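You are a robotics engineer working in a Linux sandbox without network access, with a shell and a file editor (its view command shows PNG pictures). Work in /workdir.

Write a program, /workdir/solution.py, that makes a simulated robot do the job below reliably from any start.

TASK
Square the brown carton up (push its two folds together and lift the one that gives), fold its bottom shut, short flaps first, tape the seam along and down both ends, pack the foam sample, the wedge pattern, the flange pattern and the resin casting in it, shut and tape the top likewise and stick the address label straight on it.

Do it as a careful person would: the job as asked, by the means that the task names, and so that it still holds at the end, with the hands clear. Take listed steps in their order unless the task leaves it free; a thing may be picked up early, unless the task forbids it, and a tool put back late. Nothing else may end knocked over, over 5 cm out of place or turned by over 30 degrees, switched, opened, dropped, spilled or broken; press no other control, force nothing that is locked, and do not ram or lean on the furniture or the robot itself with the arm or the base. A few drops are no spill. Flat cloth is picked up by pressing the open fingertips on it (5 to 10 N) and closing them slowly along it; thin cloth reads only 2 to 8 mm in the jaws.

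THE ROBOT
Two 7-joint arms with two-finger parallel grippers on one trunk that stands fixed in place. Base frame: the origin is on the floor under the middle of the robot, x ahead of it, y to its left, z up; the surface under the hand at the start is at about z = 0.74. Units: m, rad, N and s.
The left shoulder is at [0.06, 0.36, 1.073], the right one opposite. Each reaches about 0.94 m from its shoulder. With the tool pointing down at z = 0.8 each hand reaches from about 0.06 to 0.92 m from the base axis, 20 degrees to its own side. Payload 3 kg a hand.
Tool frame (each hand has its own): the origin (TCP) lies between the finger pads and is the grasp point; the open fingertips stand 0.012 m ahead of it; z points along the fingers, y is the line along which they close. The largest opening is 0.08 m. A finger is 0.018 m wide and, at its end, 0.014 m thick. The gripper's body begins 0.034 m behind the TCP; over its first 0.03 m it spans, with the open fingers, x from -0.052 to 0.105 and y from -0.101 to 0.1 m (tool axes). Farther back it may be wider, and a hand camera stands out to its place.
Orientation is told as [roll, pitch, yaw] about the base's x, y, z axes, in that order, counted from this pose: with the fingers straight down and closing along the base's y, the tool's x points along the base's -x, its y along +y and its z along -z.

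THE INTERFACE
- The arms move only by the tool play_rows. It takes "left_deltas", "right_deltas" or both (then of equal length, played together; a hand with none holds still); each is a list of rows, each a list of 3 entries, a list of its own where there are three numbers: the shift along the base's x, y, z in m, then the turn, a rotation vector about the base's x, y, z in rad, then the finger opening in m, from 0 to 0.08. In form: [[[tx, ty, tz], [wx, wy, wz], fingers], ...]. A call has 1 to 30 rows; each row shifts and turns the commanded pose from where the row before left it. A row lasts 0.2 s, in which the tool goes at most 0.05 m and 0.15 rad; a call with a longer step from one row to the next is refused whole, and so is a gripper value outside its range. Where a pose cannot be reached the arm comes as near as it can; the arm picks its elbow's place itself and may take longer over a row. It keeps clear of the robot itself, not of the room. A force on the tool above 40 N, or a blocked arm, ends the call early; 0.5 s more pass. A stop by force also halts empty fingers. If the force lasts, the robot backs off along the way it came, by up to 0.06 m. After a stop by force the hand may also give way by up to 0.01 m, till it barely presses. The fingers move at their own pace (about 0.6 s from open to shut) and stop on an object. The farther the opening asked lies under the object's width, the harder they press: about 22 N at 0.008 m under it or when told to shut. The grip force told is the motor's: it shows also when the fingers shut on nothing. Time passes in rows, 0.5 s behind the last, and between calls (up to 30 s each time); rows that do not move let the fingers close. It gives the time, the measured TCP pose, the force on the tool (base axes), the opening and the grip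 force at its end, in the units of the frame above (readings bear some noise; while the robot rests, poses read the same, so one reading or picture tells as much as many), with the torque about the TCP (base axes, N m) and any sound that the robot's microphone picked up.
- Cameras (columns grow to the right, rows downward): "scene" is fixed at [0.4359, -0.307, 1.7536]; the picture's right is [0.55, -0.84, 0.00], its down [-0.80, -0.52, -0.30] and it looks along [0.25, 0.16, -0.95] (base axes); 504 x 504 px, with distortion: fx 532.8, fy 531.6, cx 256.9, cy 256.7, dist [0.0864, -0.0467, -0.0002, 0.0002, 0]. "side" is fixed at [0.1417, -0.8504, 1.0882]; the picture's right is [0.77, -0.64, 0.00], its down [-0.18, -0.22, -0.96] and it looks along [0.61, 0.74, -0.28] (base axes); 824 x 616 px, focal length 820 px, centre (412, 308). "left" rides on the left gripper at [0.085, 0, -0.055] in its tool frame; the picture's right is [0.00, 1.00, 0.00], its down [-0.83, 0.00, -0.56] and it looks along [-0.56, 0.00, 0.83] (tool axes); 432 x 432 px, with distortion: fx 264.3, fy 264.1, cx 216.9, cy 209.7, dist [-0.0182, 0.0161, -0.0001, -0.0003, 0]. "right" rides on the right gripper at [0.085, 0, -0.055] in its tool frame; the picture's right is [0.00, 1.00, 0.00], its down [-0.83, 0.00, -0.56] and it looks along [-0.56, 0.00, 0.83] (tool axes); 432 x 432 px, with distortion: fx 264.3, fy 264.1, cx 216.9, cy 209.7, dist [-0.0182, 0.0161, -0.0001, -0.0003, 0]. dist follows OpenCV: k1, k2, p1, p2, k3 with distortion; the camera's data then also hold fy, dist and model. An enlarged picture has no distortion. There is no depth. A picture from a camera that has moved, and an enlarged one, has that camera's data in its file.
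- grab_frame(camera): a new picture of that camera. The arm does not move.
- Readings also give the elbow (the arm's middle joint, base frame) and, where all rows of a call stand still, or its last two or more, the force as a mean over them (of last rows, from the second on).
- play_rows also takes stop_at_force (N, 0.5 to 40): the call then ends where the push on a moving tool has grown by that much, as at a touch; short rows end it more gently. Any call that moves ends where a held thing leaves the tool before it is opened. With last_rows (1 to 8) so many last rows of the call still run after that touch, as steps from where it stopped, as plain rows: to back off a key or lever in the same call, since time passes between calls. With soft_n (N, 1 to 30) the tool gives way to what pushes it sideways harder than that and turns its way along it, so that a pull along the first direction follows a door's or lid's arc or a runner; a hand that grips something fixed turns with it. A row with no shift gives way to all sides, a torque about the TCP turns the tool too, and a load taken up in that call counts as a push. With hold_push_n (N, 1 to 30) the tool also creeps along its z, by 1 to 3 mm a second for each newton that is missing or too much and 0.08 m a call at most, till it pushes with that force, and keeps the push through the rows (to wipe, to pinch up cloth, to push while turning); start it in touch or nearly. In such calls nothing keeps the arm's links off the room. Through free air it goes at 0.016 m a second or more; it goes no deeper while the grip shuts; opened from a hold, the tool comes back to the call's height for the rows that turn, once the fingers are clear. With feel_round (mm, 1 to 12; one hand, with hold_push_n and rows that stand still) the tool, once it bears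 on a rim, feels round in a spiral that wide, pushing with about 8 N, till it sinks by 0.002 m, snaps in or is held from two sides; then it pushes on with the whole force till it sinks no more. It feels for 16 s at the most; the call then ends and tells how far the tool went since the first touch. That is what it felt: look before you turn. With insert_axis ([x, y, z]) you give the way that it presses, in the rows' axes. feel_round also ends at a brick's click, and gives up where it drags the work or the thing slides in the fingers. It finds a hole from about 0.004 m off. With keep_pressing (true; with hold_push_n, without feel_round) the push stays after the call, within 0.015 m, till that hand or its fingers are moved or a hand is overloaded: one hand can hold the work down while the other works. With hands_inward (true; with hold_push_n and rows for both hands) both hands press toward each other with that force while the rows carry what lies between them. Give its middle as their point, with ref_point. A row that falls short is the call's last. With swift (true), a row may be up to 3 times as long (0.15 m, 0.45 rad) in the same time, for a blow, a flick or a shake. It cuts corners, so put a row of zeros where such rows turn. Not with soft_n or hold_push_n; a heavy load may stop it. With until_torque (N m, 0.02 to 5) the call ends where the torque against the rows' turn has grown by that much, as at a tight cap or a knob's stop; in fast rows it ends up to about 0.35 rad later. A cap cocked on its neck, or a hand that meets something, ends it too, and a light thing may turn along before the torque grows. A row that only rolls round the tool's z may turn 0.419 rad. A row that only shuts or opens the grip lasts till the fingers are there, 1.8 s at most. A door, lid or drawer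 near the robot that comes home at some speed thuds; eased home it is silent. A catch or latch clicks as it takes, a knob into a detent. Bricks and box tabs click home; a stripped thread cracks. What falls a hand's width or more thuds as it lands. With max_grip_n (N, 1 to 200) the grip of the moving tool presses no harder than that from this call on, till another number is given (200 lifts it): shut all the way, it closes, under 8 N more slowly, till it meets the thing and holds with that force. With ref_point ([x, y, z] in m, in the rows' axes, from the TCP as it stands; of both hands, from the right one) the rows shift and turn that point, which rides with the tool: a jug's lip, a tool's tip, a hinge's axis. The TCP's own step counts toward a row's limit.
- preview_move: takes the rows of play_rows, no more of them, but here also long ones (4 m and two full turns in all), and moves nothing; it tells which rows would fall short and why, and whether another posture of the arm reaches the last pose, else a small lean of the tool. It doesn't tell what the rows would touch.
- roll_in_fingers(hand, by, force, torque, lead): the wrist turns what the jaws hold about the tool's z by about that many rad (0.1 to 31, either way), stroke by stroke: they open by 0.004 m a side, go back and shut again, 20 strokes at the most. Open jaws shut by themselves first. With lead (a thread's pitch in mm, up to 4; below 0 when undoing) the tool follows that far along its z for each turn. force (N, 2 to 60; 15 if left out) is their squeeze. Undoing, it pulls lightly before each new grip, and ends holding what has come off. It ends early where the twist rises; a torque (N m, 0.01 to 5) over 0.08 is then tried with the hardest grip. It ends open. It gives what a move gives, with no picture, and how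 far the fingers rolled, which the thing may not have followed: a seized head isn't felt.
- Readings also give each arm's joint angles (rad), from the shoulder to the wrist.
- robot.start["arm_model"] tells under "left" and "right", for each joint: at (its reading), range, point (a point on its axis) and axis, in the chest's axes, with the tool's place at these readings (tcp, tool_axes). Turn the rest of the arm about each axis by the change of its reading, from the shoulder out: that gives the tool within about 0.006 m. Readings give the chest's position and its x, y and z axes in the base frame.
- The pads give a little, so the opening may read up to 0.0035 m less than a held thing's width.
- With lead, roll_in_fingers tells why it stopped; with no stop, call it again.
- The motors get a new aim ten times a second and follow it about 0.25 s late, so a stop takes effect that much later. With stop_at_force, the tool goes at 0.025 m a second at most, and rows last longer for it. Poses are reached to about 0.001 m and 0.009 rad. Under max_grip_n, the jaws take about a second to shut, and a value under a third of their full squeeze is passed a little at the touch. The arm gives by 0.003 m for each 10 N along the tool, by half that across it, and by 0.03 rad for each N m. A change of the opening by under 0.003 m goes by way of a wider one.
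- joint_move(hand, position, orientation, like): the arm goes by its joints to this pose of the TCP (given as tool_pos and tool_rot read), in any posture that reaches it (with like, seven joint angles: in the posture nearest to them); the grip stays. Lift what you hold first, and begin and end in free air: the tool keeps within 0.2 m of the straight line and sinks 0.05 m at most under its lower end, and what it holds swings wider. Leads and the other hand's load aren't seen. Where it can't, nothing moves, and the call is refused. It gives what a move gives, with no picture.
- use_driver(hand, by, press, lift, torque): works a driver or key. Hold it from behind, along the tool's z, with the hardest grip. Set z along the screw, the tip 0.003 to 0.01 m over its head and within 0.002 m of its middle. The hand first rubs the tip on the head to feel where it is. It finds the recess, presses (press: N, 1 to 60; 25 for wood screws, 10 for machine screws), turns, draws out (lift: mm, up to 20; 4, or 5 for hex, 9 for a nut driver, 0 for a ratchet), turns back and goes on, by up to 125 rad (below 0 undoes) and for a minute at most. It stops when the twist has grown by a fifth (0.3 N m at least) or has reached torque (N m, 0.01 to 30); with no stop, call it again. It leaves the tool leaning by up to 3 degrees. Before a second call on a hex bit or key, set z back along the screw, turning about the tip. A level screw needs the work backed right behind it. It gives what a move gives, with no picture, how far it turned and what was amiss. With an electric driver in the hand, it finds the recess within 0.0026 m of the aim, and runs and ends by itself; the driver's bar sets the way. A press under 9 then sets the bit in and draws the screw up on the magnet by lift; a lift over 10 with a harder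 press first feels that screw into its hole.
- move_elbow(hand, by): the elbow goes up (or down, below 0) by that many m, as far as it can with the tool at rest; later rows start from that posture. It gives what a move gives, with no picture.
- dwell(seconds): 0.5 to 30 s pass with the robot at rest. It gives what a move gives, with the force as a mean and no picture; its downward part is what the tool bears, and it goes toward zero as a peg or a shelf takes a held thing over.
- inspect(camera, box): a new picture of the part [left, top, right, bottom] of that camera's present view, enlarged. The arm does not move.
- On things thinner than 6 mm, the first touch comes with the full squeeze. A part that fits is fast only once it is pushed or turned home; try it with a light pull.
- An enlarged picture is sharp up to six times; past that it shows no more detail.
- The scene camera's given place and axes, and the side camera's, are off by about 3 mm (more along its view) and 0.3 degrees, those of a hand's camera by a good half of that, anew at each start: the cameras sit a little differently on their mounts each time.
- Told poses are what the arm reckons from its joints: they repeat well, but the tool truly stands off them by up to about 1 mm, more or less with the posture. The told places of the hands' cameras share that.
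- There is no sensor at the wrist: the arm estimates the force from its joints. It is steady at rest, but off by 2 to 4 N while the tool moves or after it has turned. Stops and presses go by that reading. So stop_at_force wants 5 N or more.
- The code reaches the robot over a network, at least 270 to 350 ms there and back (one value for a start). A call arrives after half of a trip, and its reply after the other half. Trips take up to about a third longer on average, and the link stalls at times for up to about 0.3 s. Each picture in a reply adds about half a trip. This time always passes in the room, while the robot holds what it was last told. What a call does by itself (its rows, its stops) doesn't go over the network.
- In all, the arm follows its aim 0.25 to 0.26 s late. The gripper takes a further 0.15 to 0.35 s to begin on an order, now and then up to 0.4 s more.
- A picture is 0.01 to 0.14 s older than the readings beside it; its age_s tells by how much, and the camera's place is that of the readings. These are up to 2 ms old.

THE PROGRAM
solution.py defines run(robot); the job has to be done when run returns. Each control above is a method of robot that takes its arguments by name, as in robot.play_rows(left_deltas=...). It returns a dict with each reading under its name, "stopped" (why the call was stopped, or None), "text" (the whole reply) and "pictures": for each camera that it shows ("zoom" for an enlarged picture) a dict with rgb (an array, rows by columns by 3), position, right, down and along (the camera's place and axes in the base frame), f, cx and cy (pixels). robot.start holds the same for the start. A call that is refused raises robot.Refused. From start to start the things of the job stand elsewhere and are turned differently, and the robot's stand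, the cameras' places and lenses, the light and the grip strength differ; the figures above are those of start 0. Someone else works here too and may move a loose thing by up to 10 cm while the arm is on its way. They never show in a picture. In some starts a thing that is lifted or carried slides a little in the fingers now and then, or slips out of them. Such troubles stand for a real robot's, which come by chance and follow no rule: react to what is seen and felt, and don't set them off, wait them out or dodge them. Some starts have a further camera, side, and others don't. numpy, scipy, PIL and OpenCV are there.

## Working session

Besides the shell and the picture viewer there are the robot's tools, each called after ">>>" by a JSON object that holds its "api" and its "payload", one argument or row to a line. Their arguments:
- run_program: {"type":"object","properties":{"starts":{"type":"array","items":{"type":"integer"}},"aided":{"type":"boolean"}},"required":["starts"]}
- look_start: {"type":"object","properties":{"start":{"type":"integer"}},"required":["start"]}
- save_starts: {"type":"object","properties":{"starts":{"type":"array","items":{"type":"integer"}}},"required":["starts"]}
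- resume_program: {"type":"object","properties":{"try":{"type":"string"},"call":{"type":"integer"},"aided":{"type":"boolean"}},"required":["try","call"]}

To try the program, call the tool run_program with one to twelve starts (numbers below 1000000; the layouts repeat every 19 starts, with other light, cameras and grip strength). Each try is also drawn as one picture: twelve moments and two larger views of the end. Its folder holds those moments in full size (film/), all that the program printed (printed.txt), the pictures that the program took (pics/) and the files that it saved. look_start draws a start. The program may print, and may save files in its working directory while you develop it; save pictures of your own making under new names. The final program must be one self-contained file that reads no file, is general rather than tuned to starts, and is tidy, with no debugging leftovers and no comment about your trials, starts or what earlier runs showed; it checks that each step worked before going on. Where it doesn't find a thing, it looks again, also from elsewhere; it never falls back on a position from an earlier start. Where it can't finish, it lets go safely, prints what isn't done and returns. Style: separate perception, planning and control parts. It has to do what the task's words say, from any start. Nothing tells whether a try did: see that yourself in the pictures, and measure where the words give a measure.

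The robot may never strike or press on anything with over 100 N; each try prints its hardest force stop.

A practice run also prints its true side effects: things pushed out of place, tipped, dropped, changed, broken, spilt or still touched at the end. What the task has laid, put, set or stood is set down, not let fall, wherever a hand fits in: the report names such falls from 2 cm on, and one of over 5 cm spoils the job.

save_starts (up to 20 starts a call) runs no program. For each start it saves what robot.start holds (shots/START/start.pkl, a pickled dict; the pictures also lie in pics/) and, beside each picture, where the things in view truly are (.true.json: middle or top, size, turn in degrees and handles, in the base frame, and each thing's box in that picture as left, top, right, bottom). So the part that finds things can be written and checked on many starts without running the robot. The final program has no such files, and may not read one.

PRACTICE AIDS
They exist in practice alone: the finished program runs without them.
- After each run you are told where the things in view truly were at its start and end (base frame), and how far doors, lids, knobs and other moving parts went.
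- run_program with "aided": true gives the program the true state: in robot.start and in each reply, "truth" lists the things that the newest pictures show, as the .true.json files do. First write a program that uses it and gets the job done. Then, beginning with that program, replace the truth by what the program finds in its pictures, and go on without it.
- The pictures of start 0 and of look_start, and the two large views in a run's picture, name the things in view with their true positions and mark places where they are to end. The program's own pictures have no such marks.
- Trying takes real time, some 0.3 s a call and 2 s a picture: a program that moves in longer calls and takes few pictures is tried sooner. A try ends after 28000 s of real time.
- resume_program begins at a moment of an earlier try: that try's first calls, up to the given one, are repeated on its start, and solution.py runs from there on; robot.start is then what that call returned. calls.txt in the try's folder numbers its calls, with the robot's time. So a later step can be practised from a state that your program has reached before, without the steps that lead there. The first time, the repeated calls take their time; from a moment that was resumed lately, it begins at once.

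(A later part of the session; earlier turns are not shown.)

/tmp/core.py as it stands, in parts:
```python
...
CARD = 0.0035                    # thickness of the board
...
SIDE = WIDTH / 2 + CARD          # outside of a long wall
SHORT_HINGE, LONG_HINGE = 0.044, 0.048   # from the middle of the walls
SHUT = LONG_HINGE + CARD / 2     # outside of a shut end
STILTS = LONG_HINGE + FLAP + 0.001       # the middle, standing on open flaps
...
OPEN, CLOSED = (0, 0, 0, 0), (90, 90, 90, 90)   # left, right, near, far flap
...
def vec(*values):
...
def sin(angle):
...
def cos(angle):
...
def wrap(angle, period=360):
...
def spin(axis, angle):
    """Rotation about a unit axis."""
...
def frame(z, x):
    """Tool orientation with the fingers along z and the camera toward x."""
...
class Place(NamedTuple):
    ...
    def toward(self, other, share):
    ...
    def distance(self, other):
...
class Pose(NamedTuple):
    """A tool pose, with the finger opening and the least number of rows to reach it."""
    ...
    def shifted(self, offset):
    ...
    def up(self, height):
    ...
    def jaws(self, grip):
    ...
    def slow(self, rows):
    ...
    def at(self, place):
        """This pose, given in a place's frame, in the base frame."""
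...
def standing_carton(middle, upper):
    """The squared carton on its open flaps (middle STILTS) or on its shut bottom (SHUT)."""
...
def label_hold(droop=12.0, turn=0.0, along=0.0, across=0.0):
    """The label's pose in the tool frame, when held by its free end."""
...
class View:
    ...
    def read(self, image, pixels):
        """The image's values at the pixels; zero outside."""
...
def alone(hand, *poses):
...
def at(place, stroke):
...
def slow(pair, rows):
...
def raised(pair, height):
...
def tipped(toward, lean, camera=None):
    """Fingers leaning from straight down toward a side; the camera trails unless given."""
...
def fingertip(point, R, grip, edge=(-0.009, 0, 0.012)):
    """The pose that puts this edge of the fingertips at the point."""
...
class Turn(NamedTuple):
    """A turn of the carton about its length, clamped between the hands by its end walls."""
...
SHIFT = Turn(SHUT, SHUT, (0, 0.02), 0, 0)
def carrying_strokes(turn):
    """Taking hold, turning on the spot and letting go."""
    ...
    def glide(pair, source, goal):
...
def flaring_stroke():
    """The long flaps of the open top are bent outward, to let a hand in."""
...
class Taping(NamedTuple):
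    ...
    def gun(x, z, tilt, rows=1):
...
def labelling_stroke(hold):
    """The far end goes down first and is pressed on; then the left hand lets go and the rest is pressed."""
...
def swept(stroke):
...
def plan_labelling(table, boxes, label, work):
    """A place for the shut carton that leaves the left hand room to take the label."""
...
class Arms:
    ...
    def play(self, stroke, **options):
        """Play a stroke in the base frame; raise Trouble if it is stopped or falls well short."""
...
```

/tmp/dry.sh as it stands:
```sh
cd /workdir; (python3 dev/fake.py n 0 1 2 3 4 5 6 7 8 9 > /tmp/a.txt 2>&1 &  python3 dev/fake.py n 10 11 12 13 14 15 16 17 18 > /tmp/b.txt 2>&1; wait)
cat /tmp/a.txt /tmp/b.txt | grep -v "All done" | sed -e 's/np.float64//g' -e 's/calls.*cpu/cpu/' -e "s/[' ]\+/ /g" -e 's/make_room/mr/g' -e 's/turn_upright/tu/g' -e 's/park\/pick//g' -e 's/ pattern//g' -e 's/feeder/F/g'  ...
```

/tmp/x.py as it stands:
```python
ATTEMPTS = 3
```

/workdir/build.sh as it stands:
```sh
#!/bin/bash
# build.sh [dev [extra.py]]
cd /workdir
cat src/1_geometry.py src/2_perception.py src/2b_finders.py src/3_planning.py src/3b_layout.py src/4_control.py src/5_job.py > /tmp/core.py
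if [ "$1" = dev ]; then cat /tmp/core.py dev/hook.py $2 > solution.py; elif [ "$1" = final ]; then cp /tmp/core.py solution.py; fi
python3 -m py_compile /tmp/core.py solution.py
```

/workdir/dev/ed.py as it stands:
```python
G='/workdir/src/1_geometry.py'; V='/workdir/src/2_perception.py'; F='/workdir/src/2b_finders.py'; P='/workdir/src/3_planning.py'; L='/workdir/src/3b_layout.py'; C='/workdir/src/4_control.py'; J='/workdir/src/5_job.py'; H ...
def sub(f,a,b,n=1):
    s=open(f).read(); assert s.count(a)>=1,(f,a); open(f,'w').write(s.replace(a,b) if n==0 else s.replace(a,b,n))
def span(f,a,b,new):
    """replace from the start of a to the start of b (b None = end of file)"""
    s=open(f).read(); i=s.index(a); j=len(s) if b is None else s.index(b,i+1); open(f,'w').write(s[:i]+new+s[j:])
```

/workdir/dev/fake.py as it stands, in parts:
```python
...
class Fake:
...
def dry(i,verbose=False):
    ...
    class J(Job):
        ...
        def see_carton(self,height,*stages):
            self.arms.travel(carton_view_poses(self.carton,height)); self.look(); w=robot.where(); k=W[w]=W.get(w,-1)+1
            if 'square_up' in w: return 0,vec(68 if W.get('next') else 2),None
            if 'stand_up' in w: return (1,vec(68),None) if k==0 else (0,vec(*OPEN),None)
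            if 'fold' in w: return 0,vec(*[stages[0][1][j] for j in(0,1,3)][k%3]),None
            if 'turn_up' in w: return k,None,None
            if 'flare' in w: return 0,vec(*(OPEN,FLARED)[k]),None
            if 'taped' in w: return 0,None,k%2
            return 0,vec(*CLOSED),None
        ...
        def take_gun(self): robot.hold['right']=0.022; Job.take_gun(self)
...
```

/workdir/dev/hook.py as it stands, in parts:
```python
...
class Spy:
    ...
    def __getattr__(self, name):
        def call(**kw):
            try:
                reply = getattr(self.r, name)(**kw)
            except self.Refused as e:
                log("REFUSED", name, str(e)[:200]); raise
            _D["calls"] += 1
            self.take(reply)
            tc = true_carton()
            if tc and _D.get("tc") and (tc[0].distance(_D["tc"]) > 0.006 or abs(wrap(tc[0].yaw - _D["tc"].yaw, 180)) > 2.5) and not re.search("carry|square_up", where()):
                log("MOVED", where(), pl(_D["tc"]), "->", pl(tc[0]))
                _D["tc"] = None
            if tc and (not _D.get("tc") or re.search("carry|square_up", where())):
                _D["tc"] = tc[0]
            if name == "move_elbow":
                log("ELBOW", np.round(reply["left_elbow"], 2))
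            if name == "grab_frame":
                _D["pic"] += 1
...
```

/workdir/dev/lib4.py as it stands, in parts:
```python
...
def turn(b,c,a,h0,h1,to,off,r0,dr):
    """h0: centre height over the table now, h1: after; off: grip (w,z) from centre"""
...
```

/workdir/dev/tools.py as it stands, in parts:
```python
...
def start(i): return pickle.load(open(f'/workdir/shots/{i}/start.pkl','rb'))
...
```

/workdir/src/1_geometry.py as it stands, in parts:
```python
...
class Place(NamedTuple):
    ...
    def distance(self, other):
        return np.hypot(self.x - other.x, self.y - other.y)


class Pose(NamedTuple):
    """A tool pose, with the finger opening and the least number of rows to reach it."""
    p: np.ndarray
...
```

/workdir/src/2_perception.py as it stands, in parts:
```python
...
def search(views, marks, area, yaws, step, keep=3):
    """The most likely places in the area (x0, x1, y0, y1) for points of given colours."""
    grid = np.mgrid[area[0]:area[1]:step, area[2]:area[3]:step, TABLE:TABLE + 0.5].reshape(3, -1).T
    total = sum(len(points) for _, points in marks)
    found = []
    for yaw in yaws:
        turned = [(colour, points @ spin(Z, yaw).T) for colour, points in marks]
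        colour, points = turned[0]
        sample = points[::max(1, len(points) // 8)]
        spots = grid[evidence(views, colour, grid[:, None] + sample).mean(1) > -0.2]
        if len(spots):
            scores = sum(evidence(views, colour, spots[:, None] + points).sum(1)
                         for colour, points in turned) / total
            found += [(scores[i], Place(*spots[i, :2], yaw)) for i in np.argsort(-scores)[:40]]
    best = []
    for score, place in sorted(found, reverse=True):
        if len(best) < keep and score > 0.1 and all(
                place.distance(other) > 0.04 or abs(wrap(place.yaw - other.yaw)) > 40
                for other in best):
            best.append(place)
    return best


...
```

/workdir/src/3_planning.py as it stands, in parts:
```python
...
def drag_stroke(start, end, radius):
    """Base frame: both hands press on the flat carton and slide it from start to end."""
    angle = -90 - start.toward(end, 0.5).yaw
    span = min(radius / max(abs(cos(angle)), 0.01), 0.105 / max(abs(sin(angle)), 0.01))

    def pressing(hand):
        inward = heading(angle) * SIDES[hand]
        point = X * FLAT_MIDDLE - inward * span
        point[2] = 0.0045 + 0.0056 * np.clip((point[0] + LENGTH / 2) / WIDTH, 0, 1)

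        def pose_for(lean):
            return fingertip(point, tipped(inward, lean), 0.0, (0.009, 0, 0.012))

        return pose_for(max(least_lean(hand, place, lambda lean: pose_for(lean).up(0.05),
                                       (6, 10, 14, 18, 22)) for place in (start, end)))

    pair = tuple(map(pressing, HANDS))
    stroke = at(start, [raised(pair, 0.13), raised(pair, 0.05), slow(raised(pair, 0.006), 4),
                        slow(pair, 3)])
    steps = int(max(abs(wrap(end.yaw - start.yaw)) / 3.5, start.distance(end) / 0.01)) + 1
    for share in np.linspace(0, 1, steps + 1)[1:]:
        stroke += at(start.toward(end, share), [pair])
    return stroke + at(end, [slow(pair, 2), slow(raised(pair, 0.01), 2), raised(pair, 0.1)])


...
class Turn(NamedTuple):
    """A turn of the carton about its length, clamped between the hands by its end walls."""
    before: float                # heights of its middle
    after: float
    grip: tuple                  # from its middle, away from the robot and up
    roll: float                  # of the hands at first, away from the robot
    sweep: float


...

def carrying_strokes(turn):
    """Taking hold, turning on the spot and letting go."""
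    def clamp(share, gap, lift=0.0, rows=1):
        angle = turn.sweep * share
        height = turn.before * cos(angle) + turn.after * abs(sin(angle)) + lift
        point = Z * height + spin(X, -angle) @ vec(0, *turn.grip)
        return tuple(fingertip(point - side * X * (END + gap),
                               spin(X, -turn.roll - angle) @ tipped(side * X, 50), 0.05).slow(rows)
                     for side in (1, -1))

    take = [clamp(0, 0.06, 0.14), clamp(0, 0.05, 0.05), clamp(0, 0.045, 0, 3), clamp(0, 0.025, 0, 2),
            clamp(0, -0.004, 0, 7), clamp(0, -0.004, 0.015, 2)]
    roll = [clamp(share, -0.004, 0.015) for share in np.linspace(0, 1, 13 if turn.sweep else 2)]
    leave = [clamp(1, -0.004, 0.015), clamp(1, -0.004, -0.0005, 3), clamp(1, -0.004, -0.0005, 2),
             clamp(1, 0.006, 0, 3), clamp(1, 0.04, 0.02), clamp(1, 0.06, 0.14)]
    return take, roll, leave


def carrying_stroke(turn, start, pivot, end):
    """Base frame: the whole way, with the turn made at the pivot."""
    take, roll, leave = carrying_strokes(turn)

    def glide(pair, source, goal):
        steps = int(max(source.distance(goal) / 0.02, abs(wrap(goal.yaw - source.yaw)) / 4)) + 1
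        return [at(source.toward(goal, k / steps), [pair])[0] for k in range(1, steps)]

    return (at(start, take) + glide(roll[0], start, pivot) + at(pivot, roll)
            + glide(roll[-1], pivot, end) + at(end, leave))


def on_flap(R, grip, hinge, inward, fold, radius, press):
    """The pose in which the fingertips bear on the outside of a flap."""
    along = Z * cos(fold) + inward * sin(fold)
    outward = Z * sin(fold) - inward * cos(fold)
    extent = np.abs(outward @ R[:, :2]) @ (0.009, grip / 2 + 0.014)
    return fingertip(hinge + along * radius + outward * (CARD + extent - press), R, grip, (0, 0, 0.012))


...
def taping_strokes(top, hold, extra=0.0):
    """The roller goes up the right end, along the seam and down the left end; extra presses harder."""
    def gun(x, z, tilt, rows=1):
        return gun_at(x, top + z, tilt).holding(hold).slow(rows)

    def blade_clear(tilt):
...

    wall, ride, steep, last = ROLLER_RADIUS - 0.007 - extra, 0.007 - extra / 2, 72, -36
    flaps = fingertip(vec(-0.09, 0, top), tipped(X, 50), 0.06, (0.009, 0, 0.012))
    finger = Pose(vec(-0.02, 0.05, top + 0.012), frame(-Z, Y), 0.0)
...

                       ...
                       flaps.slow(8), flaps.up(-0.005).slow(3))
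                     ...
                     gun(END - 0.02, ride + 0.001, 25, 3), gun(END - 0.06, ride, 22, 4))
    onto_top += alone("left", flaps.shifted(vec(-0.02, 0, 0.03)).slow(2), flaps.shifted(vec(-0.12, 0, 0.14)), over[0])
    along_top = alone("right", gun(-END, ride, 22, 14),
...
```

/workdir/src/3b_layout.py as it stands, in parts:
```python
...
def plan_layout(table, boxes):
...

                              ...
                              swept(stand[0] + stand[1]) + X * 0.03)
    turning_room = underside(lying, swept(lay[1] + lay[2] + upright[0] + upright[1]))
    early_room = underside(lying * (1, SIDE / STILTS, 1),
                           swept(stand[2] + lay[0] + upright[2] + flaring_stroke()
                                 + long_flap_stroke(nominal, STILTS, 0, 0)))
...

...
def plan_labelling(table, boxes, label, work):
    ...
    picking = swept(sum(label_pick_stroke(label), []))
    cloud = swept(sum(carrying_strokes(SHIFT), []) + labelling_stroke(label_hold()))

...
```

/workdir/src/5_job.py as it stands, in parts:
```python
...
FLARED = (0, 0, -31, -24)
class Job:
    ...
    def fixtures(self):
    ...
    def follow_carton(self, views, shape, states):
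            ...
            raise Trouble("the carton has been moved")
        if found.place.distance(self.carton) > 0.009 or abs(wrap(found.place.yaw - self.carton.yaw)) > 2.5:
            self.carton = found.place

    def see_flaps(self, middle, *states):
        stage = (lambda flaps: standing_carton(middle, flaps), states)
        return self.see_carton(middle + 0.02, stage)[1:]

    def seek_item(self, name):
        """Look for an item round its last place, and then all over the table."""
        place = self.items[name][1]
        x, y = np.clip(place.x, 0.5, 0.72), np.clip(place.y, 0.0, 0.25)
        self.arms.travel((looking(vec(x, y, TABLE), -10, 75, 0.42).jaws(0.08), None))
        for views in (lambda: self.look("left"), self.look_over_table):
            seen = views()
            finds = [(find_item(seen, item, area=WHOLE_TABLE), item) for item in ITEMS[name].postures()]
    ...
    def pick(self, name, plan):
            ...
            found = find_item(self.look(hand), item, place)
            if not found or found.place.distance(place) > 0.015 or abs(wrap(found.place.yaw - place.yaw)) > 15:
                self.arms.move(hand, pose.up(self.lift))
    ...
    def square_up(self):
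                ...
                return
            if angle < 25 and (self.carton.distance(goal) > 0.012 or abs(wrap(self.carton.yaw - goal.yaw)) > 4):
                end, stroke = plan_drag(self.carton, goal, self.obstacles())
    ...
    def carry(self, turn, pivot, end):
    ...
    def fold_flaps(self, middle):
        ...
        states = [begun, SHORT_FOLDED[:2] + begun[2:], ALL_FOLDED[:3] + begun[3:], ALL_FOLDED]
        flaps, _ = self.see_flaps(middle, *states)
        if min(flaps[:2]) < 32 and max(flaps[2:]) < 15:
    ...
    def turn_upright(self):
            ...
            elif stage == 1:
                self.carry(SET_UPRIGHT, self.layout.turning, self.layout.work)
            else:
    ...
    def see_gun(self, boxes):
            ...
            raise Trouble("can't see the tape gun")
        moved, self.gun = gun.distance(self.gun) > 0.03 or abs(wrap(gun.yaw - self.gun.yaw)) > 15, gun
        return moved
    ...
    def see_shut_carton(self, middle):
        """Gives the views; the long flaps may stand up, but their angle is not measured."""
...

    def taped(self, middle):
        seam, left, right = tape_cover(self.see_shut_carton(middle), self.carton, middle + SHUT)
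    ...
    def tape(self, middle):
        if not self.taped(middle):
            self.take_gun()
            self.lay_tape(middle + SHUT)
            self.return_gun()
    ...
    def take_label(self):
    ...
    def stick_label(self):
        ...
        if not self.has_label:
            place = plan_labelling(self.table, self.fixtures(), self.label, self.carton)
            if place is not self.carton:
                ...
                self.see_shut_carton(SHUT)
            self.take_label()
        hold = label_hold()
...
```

```bash
cd /workdir && for r in 044_start3 044_start5; do grep -E "/carry" runs/$r/log.txt | sed 's/ F[-0-9,]* w[0-9]*//g; s/   */ /' | cut -c1-170; done; cat runs/044_start3/calls.txt | sed -n 60,62p | cut -c1-200
```

```text
[66 183] stand_up/carry 30  l610,-142,864 q0.0,1.1,0.7,1.8,-0.5,-0.4,-1.2 r600,-400,866 q-0.2,0.4,-0.2,2.3,1.5,1.1,-3.3
[67 190] stand_up/carry 30  l628,43,949 q-0.5,1.2,1.2,1.3,-0.0,1.5,-1.0 r522,-299,950 q-0.0,0.3,-0.2,2.2,1.0,1.5,-1.6
[68 191] stand_up/carry 2  l631,54,1009 q-0.5,1.2,1.2,1.3,0.0,1.6,-0.9 r520,-308,1010 q-0.0,0.1,-0.2,2.2,0.9,1.6,-1.6
[123 358] turn_upright/carry 30  l583,-66,899 q0.4,0.9,-0.1,1.4,1.1,1.6,-1.3 r542,-320,898 q0.1,0.6,-0.3,1.9,0.9,1.7,-1.6
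[124 364] turn_upright/carry 27  l568,-21,964 q0.6,0.3,0.0,2.1,1.8,0.6,-3.0 r521,-396,964 q0.0,-0.1,-0.4,2.6,1.4,1.0,-3.1
[128 376] turn_upright/carry 30  l583,-82,875 q0.4,0.8,0.2,1.6,1.0,1.2,-1.5 r549,-338,874 q-0.5,0.5,0.2,2.1,0.7,1.3,-1.8
[129 382] turn_upright/carry 27  l601,61,944 q0.2,0.3,0.2,2.1,1.4,0.8,-2.9 r490,-298,944 q-0.1,-0.2,0.1,2.8,1.8,0.7,-3.2
[251 703] stick_label/carry 30  l599,-23,820 q-0.1,0.8,0.6,1.9,0.9,0.6,-2.1 r553,-277,820 q-0.2,0.4,0.2,2.3,1.3,0.8,-2.6
[252 706] stick_label/carry 12  l608,36,950 q-0.2,0.5,0.7,2.0,0.8,0.8,-2.0 r542,-336,950 q-0.3,0.1,0.1,2.4,1.1,1.0,-2.3
[52 143] stand_up/carry 30  l535,-172,863 q1.6,0.9,-0.9,1.9,2.5,0.7,-2.9 r526,-429,865 q1.3,-1.1,-1.9,2.6,-0.1,0.3,-2.5
[53 150] stand_up/carry 30  l582,14,949 q0.9,0.9,-0.8,1.5,1.3,2.0,-1.6 r477,-328,949 q1.5,-0.6,-1.8,2.4,0.4,1.1,-1.3
[54 151] stand_up/carry 2  l585,23,1009 q0.9,0.8,-0.8,1.4,1.3,2.0,-1.5 r474,-338,1009 q1.3,-0.5,-1.6,2.4,0.5,1.3,-1.3
60 171.4 s play_rows
61 171.7 s grab_frame
62 172.3 s grab_frame
```

```bash
cd /workdir && cat > /tmp/e.py <<'E'
exec(open('dev/ed.py').read())
K='/workdir/dev/fake.py'
span(P,'    roll: float                  # of the hands','def carrying_strokes','''    rolls: tuple                 # of the two hands at first, away from the robot
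    sweep: float


STAND_UP = Turn(SIDE, STILTS, (-0.012, 0.012), (-55, -45), 90)
LAY_DOWN = Turn(STILTS, SIDE, (0.012, 0.014), (35, 55), -90)
SET_UPRIGHT = Turn(SIDE, SHUT + 0.001, (0.012, 0.02), (58, 58), -90)


''')
sub(P,'''spin(X, -turn.roll - angle) @ tipped(side * X, 50), 0.05).slow(rows)
                     for side in (1, -1))''','''spin(X, -roll - angle) @ tipped(side * X, 50), 0.05).slow(rows)
                     for side, roll in zip((1, -1), turn.rolls))''')
sub(P,'np.linspace(0, 1, 13 if turn.sweep else 2)','np.linspace(0, 1, 13)')
span(P,'def carrying_stroke(','def on_flap','''def glide(pair, start, end, step=0.02):
    """Base frame: the hands ride with the carton from start to end."""
    steps = int(max(start.distance(end), abs(wrap(end.yaw - start.yaw)) / 250) / step) + 1
    return [at(start.toward(end, (k + 1) / steps), [pair])[0] for k in range(steps)]


def carrying_stroke(turn, start, pivot, end):
    """Base frame: the whole way, with the turn made at the pivot."""
    take, roll, leave = carrying_strokes(turn)
    return (at(start, take) + glide(roll[0], start, pivot) + at(pivot, roll[1:])
            + glide(roll[-1], pivot, end) + at(end, leave[1:]))


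def pressing_on_top(top):
    """Each hand with one finger on either long flap."""
    return tuple(fingertip(vec(-side * 0.09, 0, top), tipped(side * X, 33), 0.06, (0.009, 0, 0.012))
                 for side in (1, -1))


def sliding_stroke(start, end, middle, flaps):
    """Base frame: the standing carton is slid by pressing on its folded top, or else by its near flap."""
    if min(flaps[2:]) > 25:
        pair = pressing_on_top(middle + SHUT)
        pressed = raised(pair, -0.003)
        take = [raised(pair, 0.13), raised(pair, 0.06), slow(pair, 8), slow(pressed, 2)]
        leave = [slow(pressed, 2), slow(raised(pair, 0.05), 5), raised(pair, 0.13)]
    else:
        along = Z * cos(flaps[2]) + Y * sin(flaps[2])
        pose = Pose(vec(0, CARD / 2 - SIDE, middle + LONG_HINGE) + along * 0.068, frame(-along, X), 0.06)
        pressed = None, pose.jaws(0.0)
        take = alone("right", pose.up(0.09), pose.shifted(along * 0.035).slow(2), pose.slow(3), pressed[1].slow(5))
        leave = alone("right", pressed[1].slow(2), pose.slow(4), pose.shifted(along * 0.04), pose.up(0.1))
    return at(start, take) + glide(pressed, start, end, 0.01) + at(end, leave)


''')
sub(P,'''    steps = int(max(abs(wrap(end.yaw - start.yaw)) / 3.5, start.distance(end) / 0.01)) + 1
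    for share in np.linspace(0, 1, steps + 1)[1:]:
        stroke += at(start.toward(end, share), [pair])
    return stroke + at(end,''','''    return stroke + glide(pair, start, end, 0.012) + at(end,''')
sub(P,'flaps = fingertip(vec(-0.09, 0, top), tipped(X, 50), 0.06, (0.009, 0, 0.012))','flaps = pressing_on_top(top)[0]')
sub(P,'flaps.shifted(vec(-0.02, 0, 0.03)).slow(2), flaps.shifted(vec(-0.12, 0, 0.14))','flaps.shifted(vec(-0.02, 0, 0.02)).slow(2), flaps.shifted(vec(-0.14, 0, 0.12))')
sub(L,'''swept(lay[1] + lay[2] + upright[0] + upright[1]))''','''swept(lay[1] + lay[2] + sum(upright, [])))''')
sub(L,'stand[2] + lay[0] + upright[2] + flaring_stroke()','stand[2] + lay[0] + flaring_stroke()')
sub(L,'''swept(sum(carrying_strokes(SHIFT), []) + labelling_stroke(label_hold()))''','''swept([pressing_on_top(2 * SHUT)] + labelling_stroke(label_hold()))''')
span(J,'    def see_flaps','    def seek_item','''    def see_flaps(self, middle, *states, goal=None, within=0.02):
        """The folds of the standing carton's upper flaps, once it is at the goal or the work place."""
        goal = goal or self.layout.work
        for slides_left in (2, 1, 0):
            flaps = self.see_carton(middle + 0.02, (lambda folds: standing_carton(middle, folds), states))[1]
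            there = self.carton.distance(goal) < within and abs(wrap(self.carton.yaw - goal.yaw)) < 300 * within
            if there or not slides_left or min(flaps[2:]) <= 25 < max(flaps[2:]):
                return flaps
            self.arms.play(sliding_stroke(self.carton, goal, middle, flaps))
            self.carton = goal

''')
sub(J,'flaps, _ = self.see_flaps','flaps = self.see_flaps',0)
sub(J,'self.carry(SET_UPRIGHT, self.layout.turning, self.layout.work)','self.carry(SET_UPRIGHT, self.layout.turning, self.layout.turning)')
sub(J,'''        if not self.taped(middle):
            self.take_gun()''','''        if not self.taped(middle):
            self.bring_shut_carton(middle, self.layout.work)
            self.take_gun()''')
sub(J,'''    def taped(''','''    def bring_shut_carton(self, middle, goal):
        if self.carton.distance(goal) > 0.013 or abs(wrap(self.carton.yaw - goal.yaw)) > 4:
            self.arms.play(sliding_stroke(self.carton, goal, middle, CLOSED))
            self.carton = goal
            self.see_shut_carton(middle)

    def taped(''')
span(J,'''            place = plan_labelling(''','            self.take_label()','''            self.bring_shut_carton(SHUT, plan_labelling(self.table, self.fixtures(), self.label, self.carton))
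''')
span(J,'    def see_flaps','    def seek_item','''    def see_flaps(self, middle, *states):
        """The folds of the standing carton's upper flaps; it is first slid to the work place if need be."""
        work = self.layout.work
        for slides_left in (2, 1, 0):
            flaps = self.see_carton(middle + 0.02, (lambda folds: standing_carton(middle, folds), states))[1]
            if self.carton.near(work, 0.022, 7) or not slides_left or min(flaps[2:]) <= 25 < max(flaps[2:]):
                return flaps
            self.arms.play(sliding_stroke(self.carton, work, middle, flaps))
            self.carton = work

''')
sub(G,'''        return np.hypot(self.x - other.x, self.y - other.y)
''','''        return np.hypot(self.x - other.x, self.y - other.y)

    def near(self, other, distance, angle):
        return self.distance(other) < distance and abs(wrap(self.yaw - other.yaw)) < angle
''')
sub(J,'if self.carton.distance(goal) > 0.013 or abs(wrap(self.carton.yaw - goal.yaw)) > 4:','if not self.carton.near(goal, 0.013, 4):')
sub(J,'(self.carton.distance(goal) > 0.012 or abs(wrap(self.carton.yaw - goal.yaw)) > 4)','not self.carton.near(goal, 0.012, 4)')
sub(J,'if found.place.distance(self.carton) > 0.009 or abs(wrap(found.place.yaw - self.carton.yaw)) > 2.5:','if not found.place.near(self.carton, 0.009, 2.5):')
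sub(J,'if not found or found.place.distance(place) > 0.015 or abs(wrap(found.place.yaw - place.yaw)) > 15:','if not found or not found.place.near(place, 0.015, 15):')
sub(J,'moved, self.gun = gun.distance(self.gun) > 0.03 or abs(wrap(gun.yaw - self.gun.yaw)) > 15, gun','moved, self.gun = not gun.near(self.gun, 0.03, 15), gun')
sub(V,'''all(
                place.distance(other) > 0.04 or abs(wrap(place.yaw - other.yaw)) > 40
                for other in best):''','''not any(place.near(other, 0.04, 40) for other in best):''')
sub(K,"if 'fold' in w: return 0,vec(*[stages[0][1][j] for j in(0,1,3)][k%3]),None","if 'fold' in w: return 0,vec(*[stages[0][1][j] for j in(0,1,3)][k%3]),None\n            if 'flare' in w: return 0,vec(*(OPEN,OPEN,FLARED)[min(k,2)]),None")
sub(H,'"carry|square_up"','"carry|square_up|see_flaps$|bring_shut_carton$"',0)
E
python3 /tmp/e.py && ./build.sh && bash /tmp/dry.sh | cut -c1-230
```

```text
0 t649 cpu 10 S 560,-210,-92 M 555,-165,-97 W 565,-120,-107 L 560,-285,-100 { F:square_upl : 003} { parked : lll }
1 t629 cpu 9 S 510,-195,-99 M 560,-180,-97 W 580,-120,-107 L 580,-120,-107 { F:mrl : 008} { parked : ll }
2 t660 cpu 14 S 530,-240,-92 M 505,-285,-97 W 565,-135,-107 L 530,-300,-100 { F:mrl : 009} { parked : lll }
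3 t645 cpu 14 S 605,-240,-92 M 560,-210,-97 W 565,-120,-107 L 560,-150,-100 { F:mrl : 005} { parked : lll , grasp foam samplemr/ : (001)}
4 t632 cpu 12 S 605,-240,-92 M 575,-210,-97 W 580,-120,-107 L 575,-150,-100 {} { parked : ll }
5 t648 cpu 10 S 560,-270,-92 M 485,-285,-97 W 580,-135,-107 L 545,-180,-100 { F:packl : 0.01} { parked : ll }
6 t648 cpu 14 S 500,-240,-92 M 500,-180,-97 W 565,-135,-107 L 560,-180,-100 {} { parked : lll }
7 t625 cpu 11 S 605,-240,-92 M 575,-210,-97 W 580,-120,-107 L 580,-120,-107 {} { parked : ll }
8 t628 cpu 10 S 610,-240,-92 M 605,-210,-97 W 605,-120,-107 L 605,-120,-107 {} { parked : ll }
9 t653 cpu 13 S 515,-240,-92 M 500,-270,-97 W 580,-120,-107 L 575,-165,-100 { F:mrl : -001} { parked : lll , grasp foam samplemr/ : (-002)}
10 t638 cpu 8 S 610,-240,-92 M 605,-210,-97 W 605,-120,-107 L 605,-120,-107 { F:mrr : 008} { parked : lr }
11 t673 cpu 15 S 605,-240,-92 M 575,-210,-97 W 580,-120,-107 L 560,-255,-100 {} { parked : lll }
12 t672 cpu 10 S 605,-225,-92 M 545,-210,-97 W 565,-120,-107 L 530,-225,-100 { F:mrl : 007} { parked : ll }
13 t655 cpu 15 S 575,-270,-92 M 515,-240,-97 W 565,-105,-107 L 560,-150,-100 {} { parked : lll }
14 t668 cpu 11 S 610,-240,-92 M 605,-210,-97 W 605,-120,-107 L 610,-150,-100 {} { parked : lrl , grasp wedgemr/ : (0.0)}
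15 t662 cpu 14 S 605,-225,-99 M 560,-210,-97 W 565,-120,-107 L 565,-120,-107 {} { parked : lllr }
16 t651 cpu 8 S 610,-240,-92 M 605,-210,-97 W 605,-120,-107 L 610,-180,-100 {} { parked : lll }
17 t636 cpu 8 S 545,-240,-92 M 485,-225,-97 W 580,-135,-107 L 545,-225,-100 {} { parked : ll }
18 t613 cpu 9 S 560,-195,-99 M 560,-210,-97 W 580,-120,-107 L 580,-120,-107 {} { parked : l }
```

```bash
cd /workdir && printf 'ATTEMPTS = 4\nSUBST = False\n' > /tmp/x.py && ./build.sh dev /tmp/x.py
```

```text
(no output)
```

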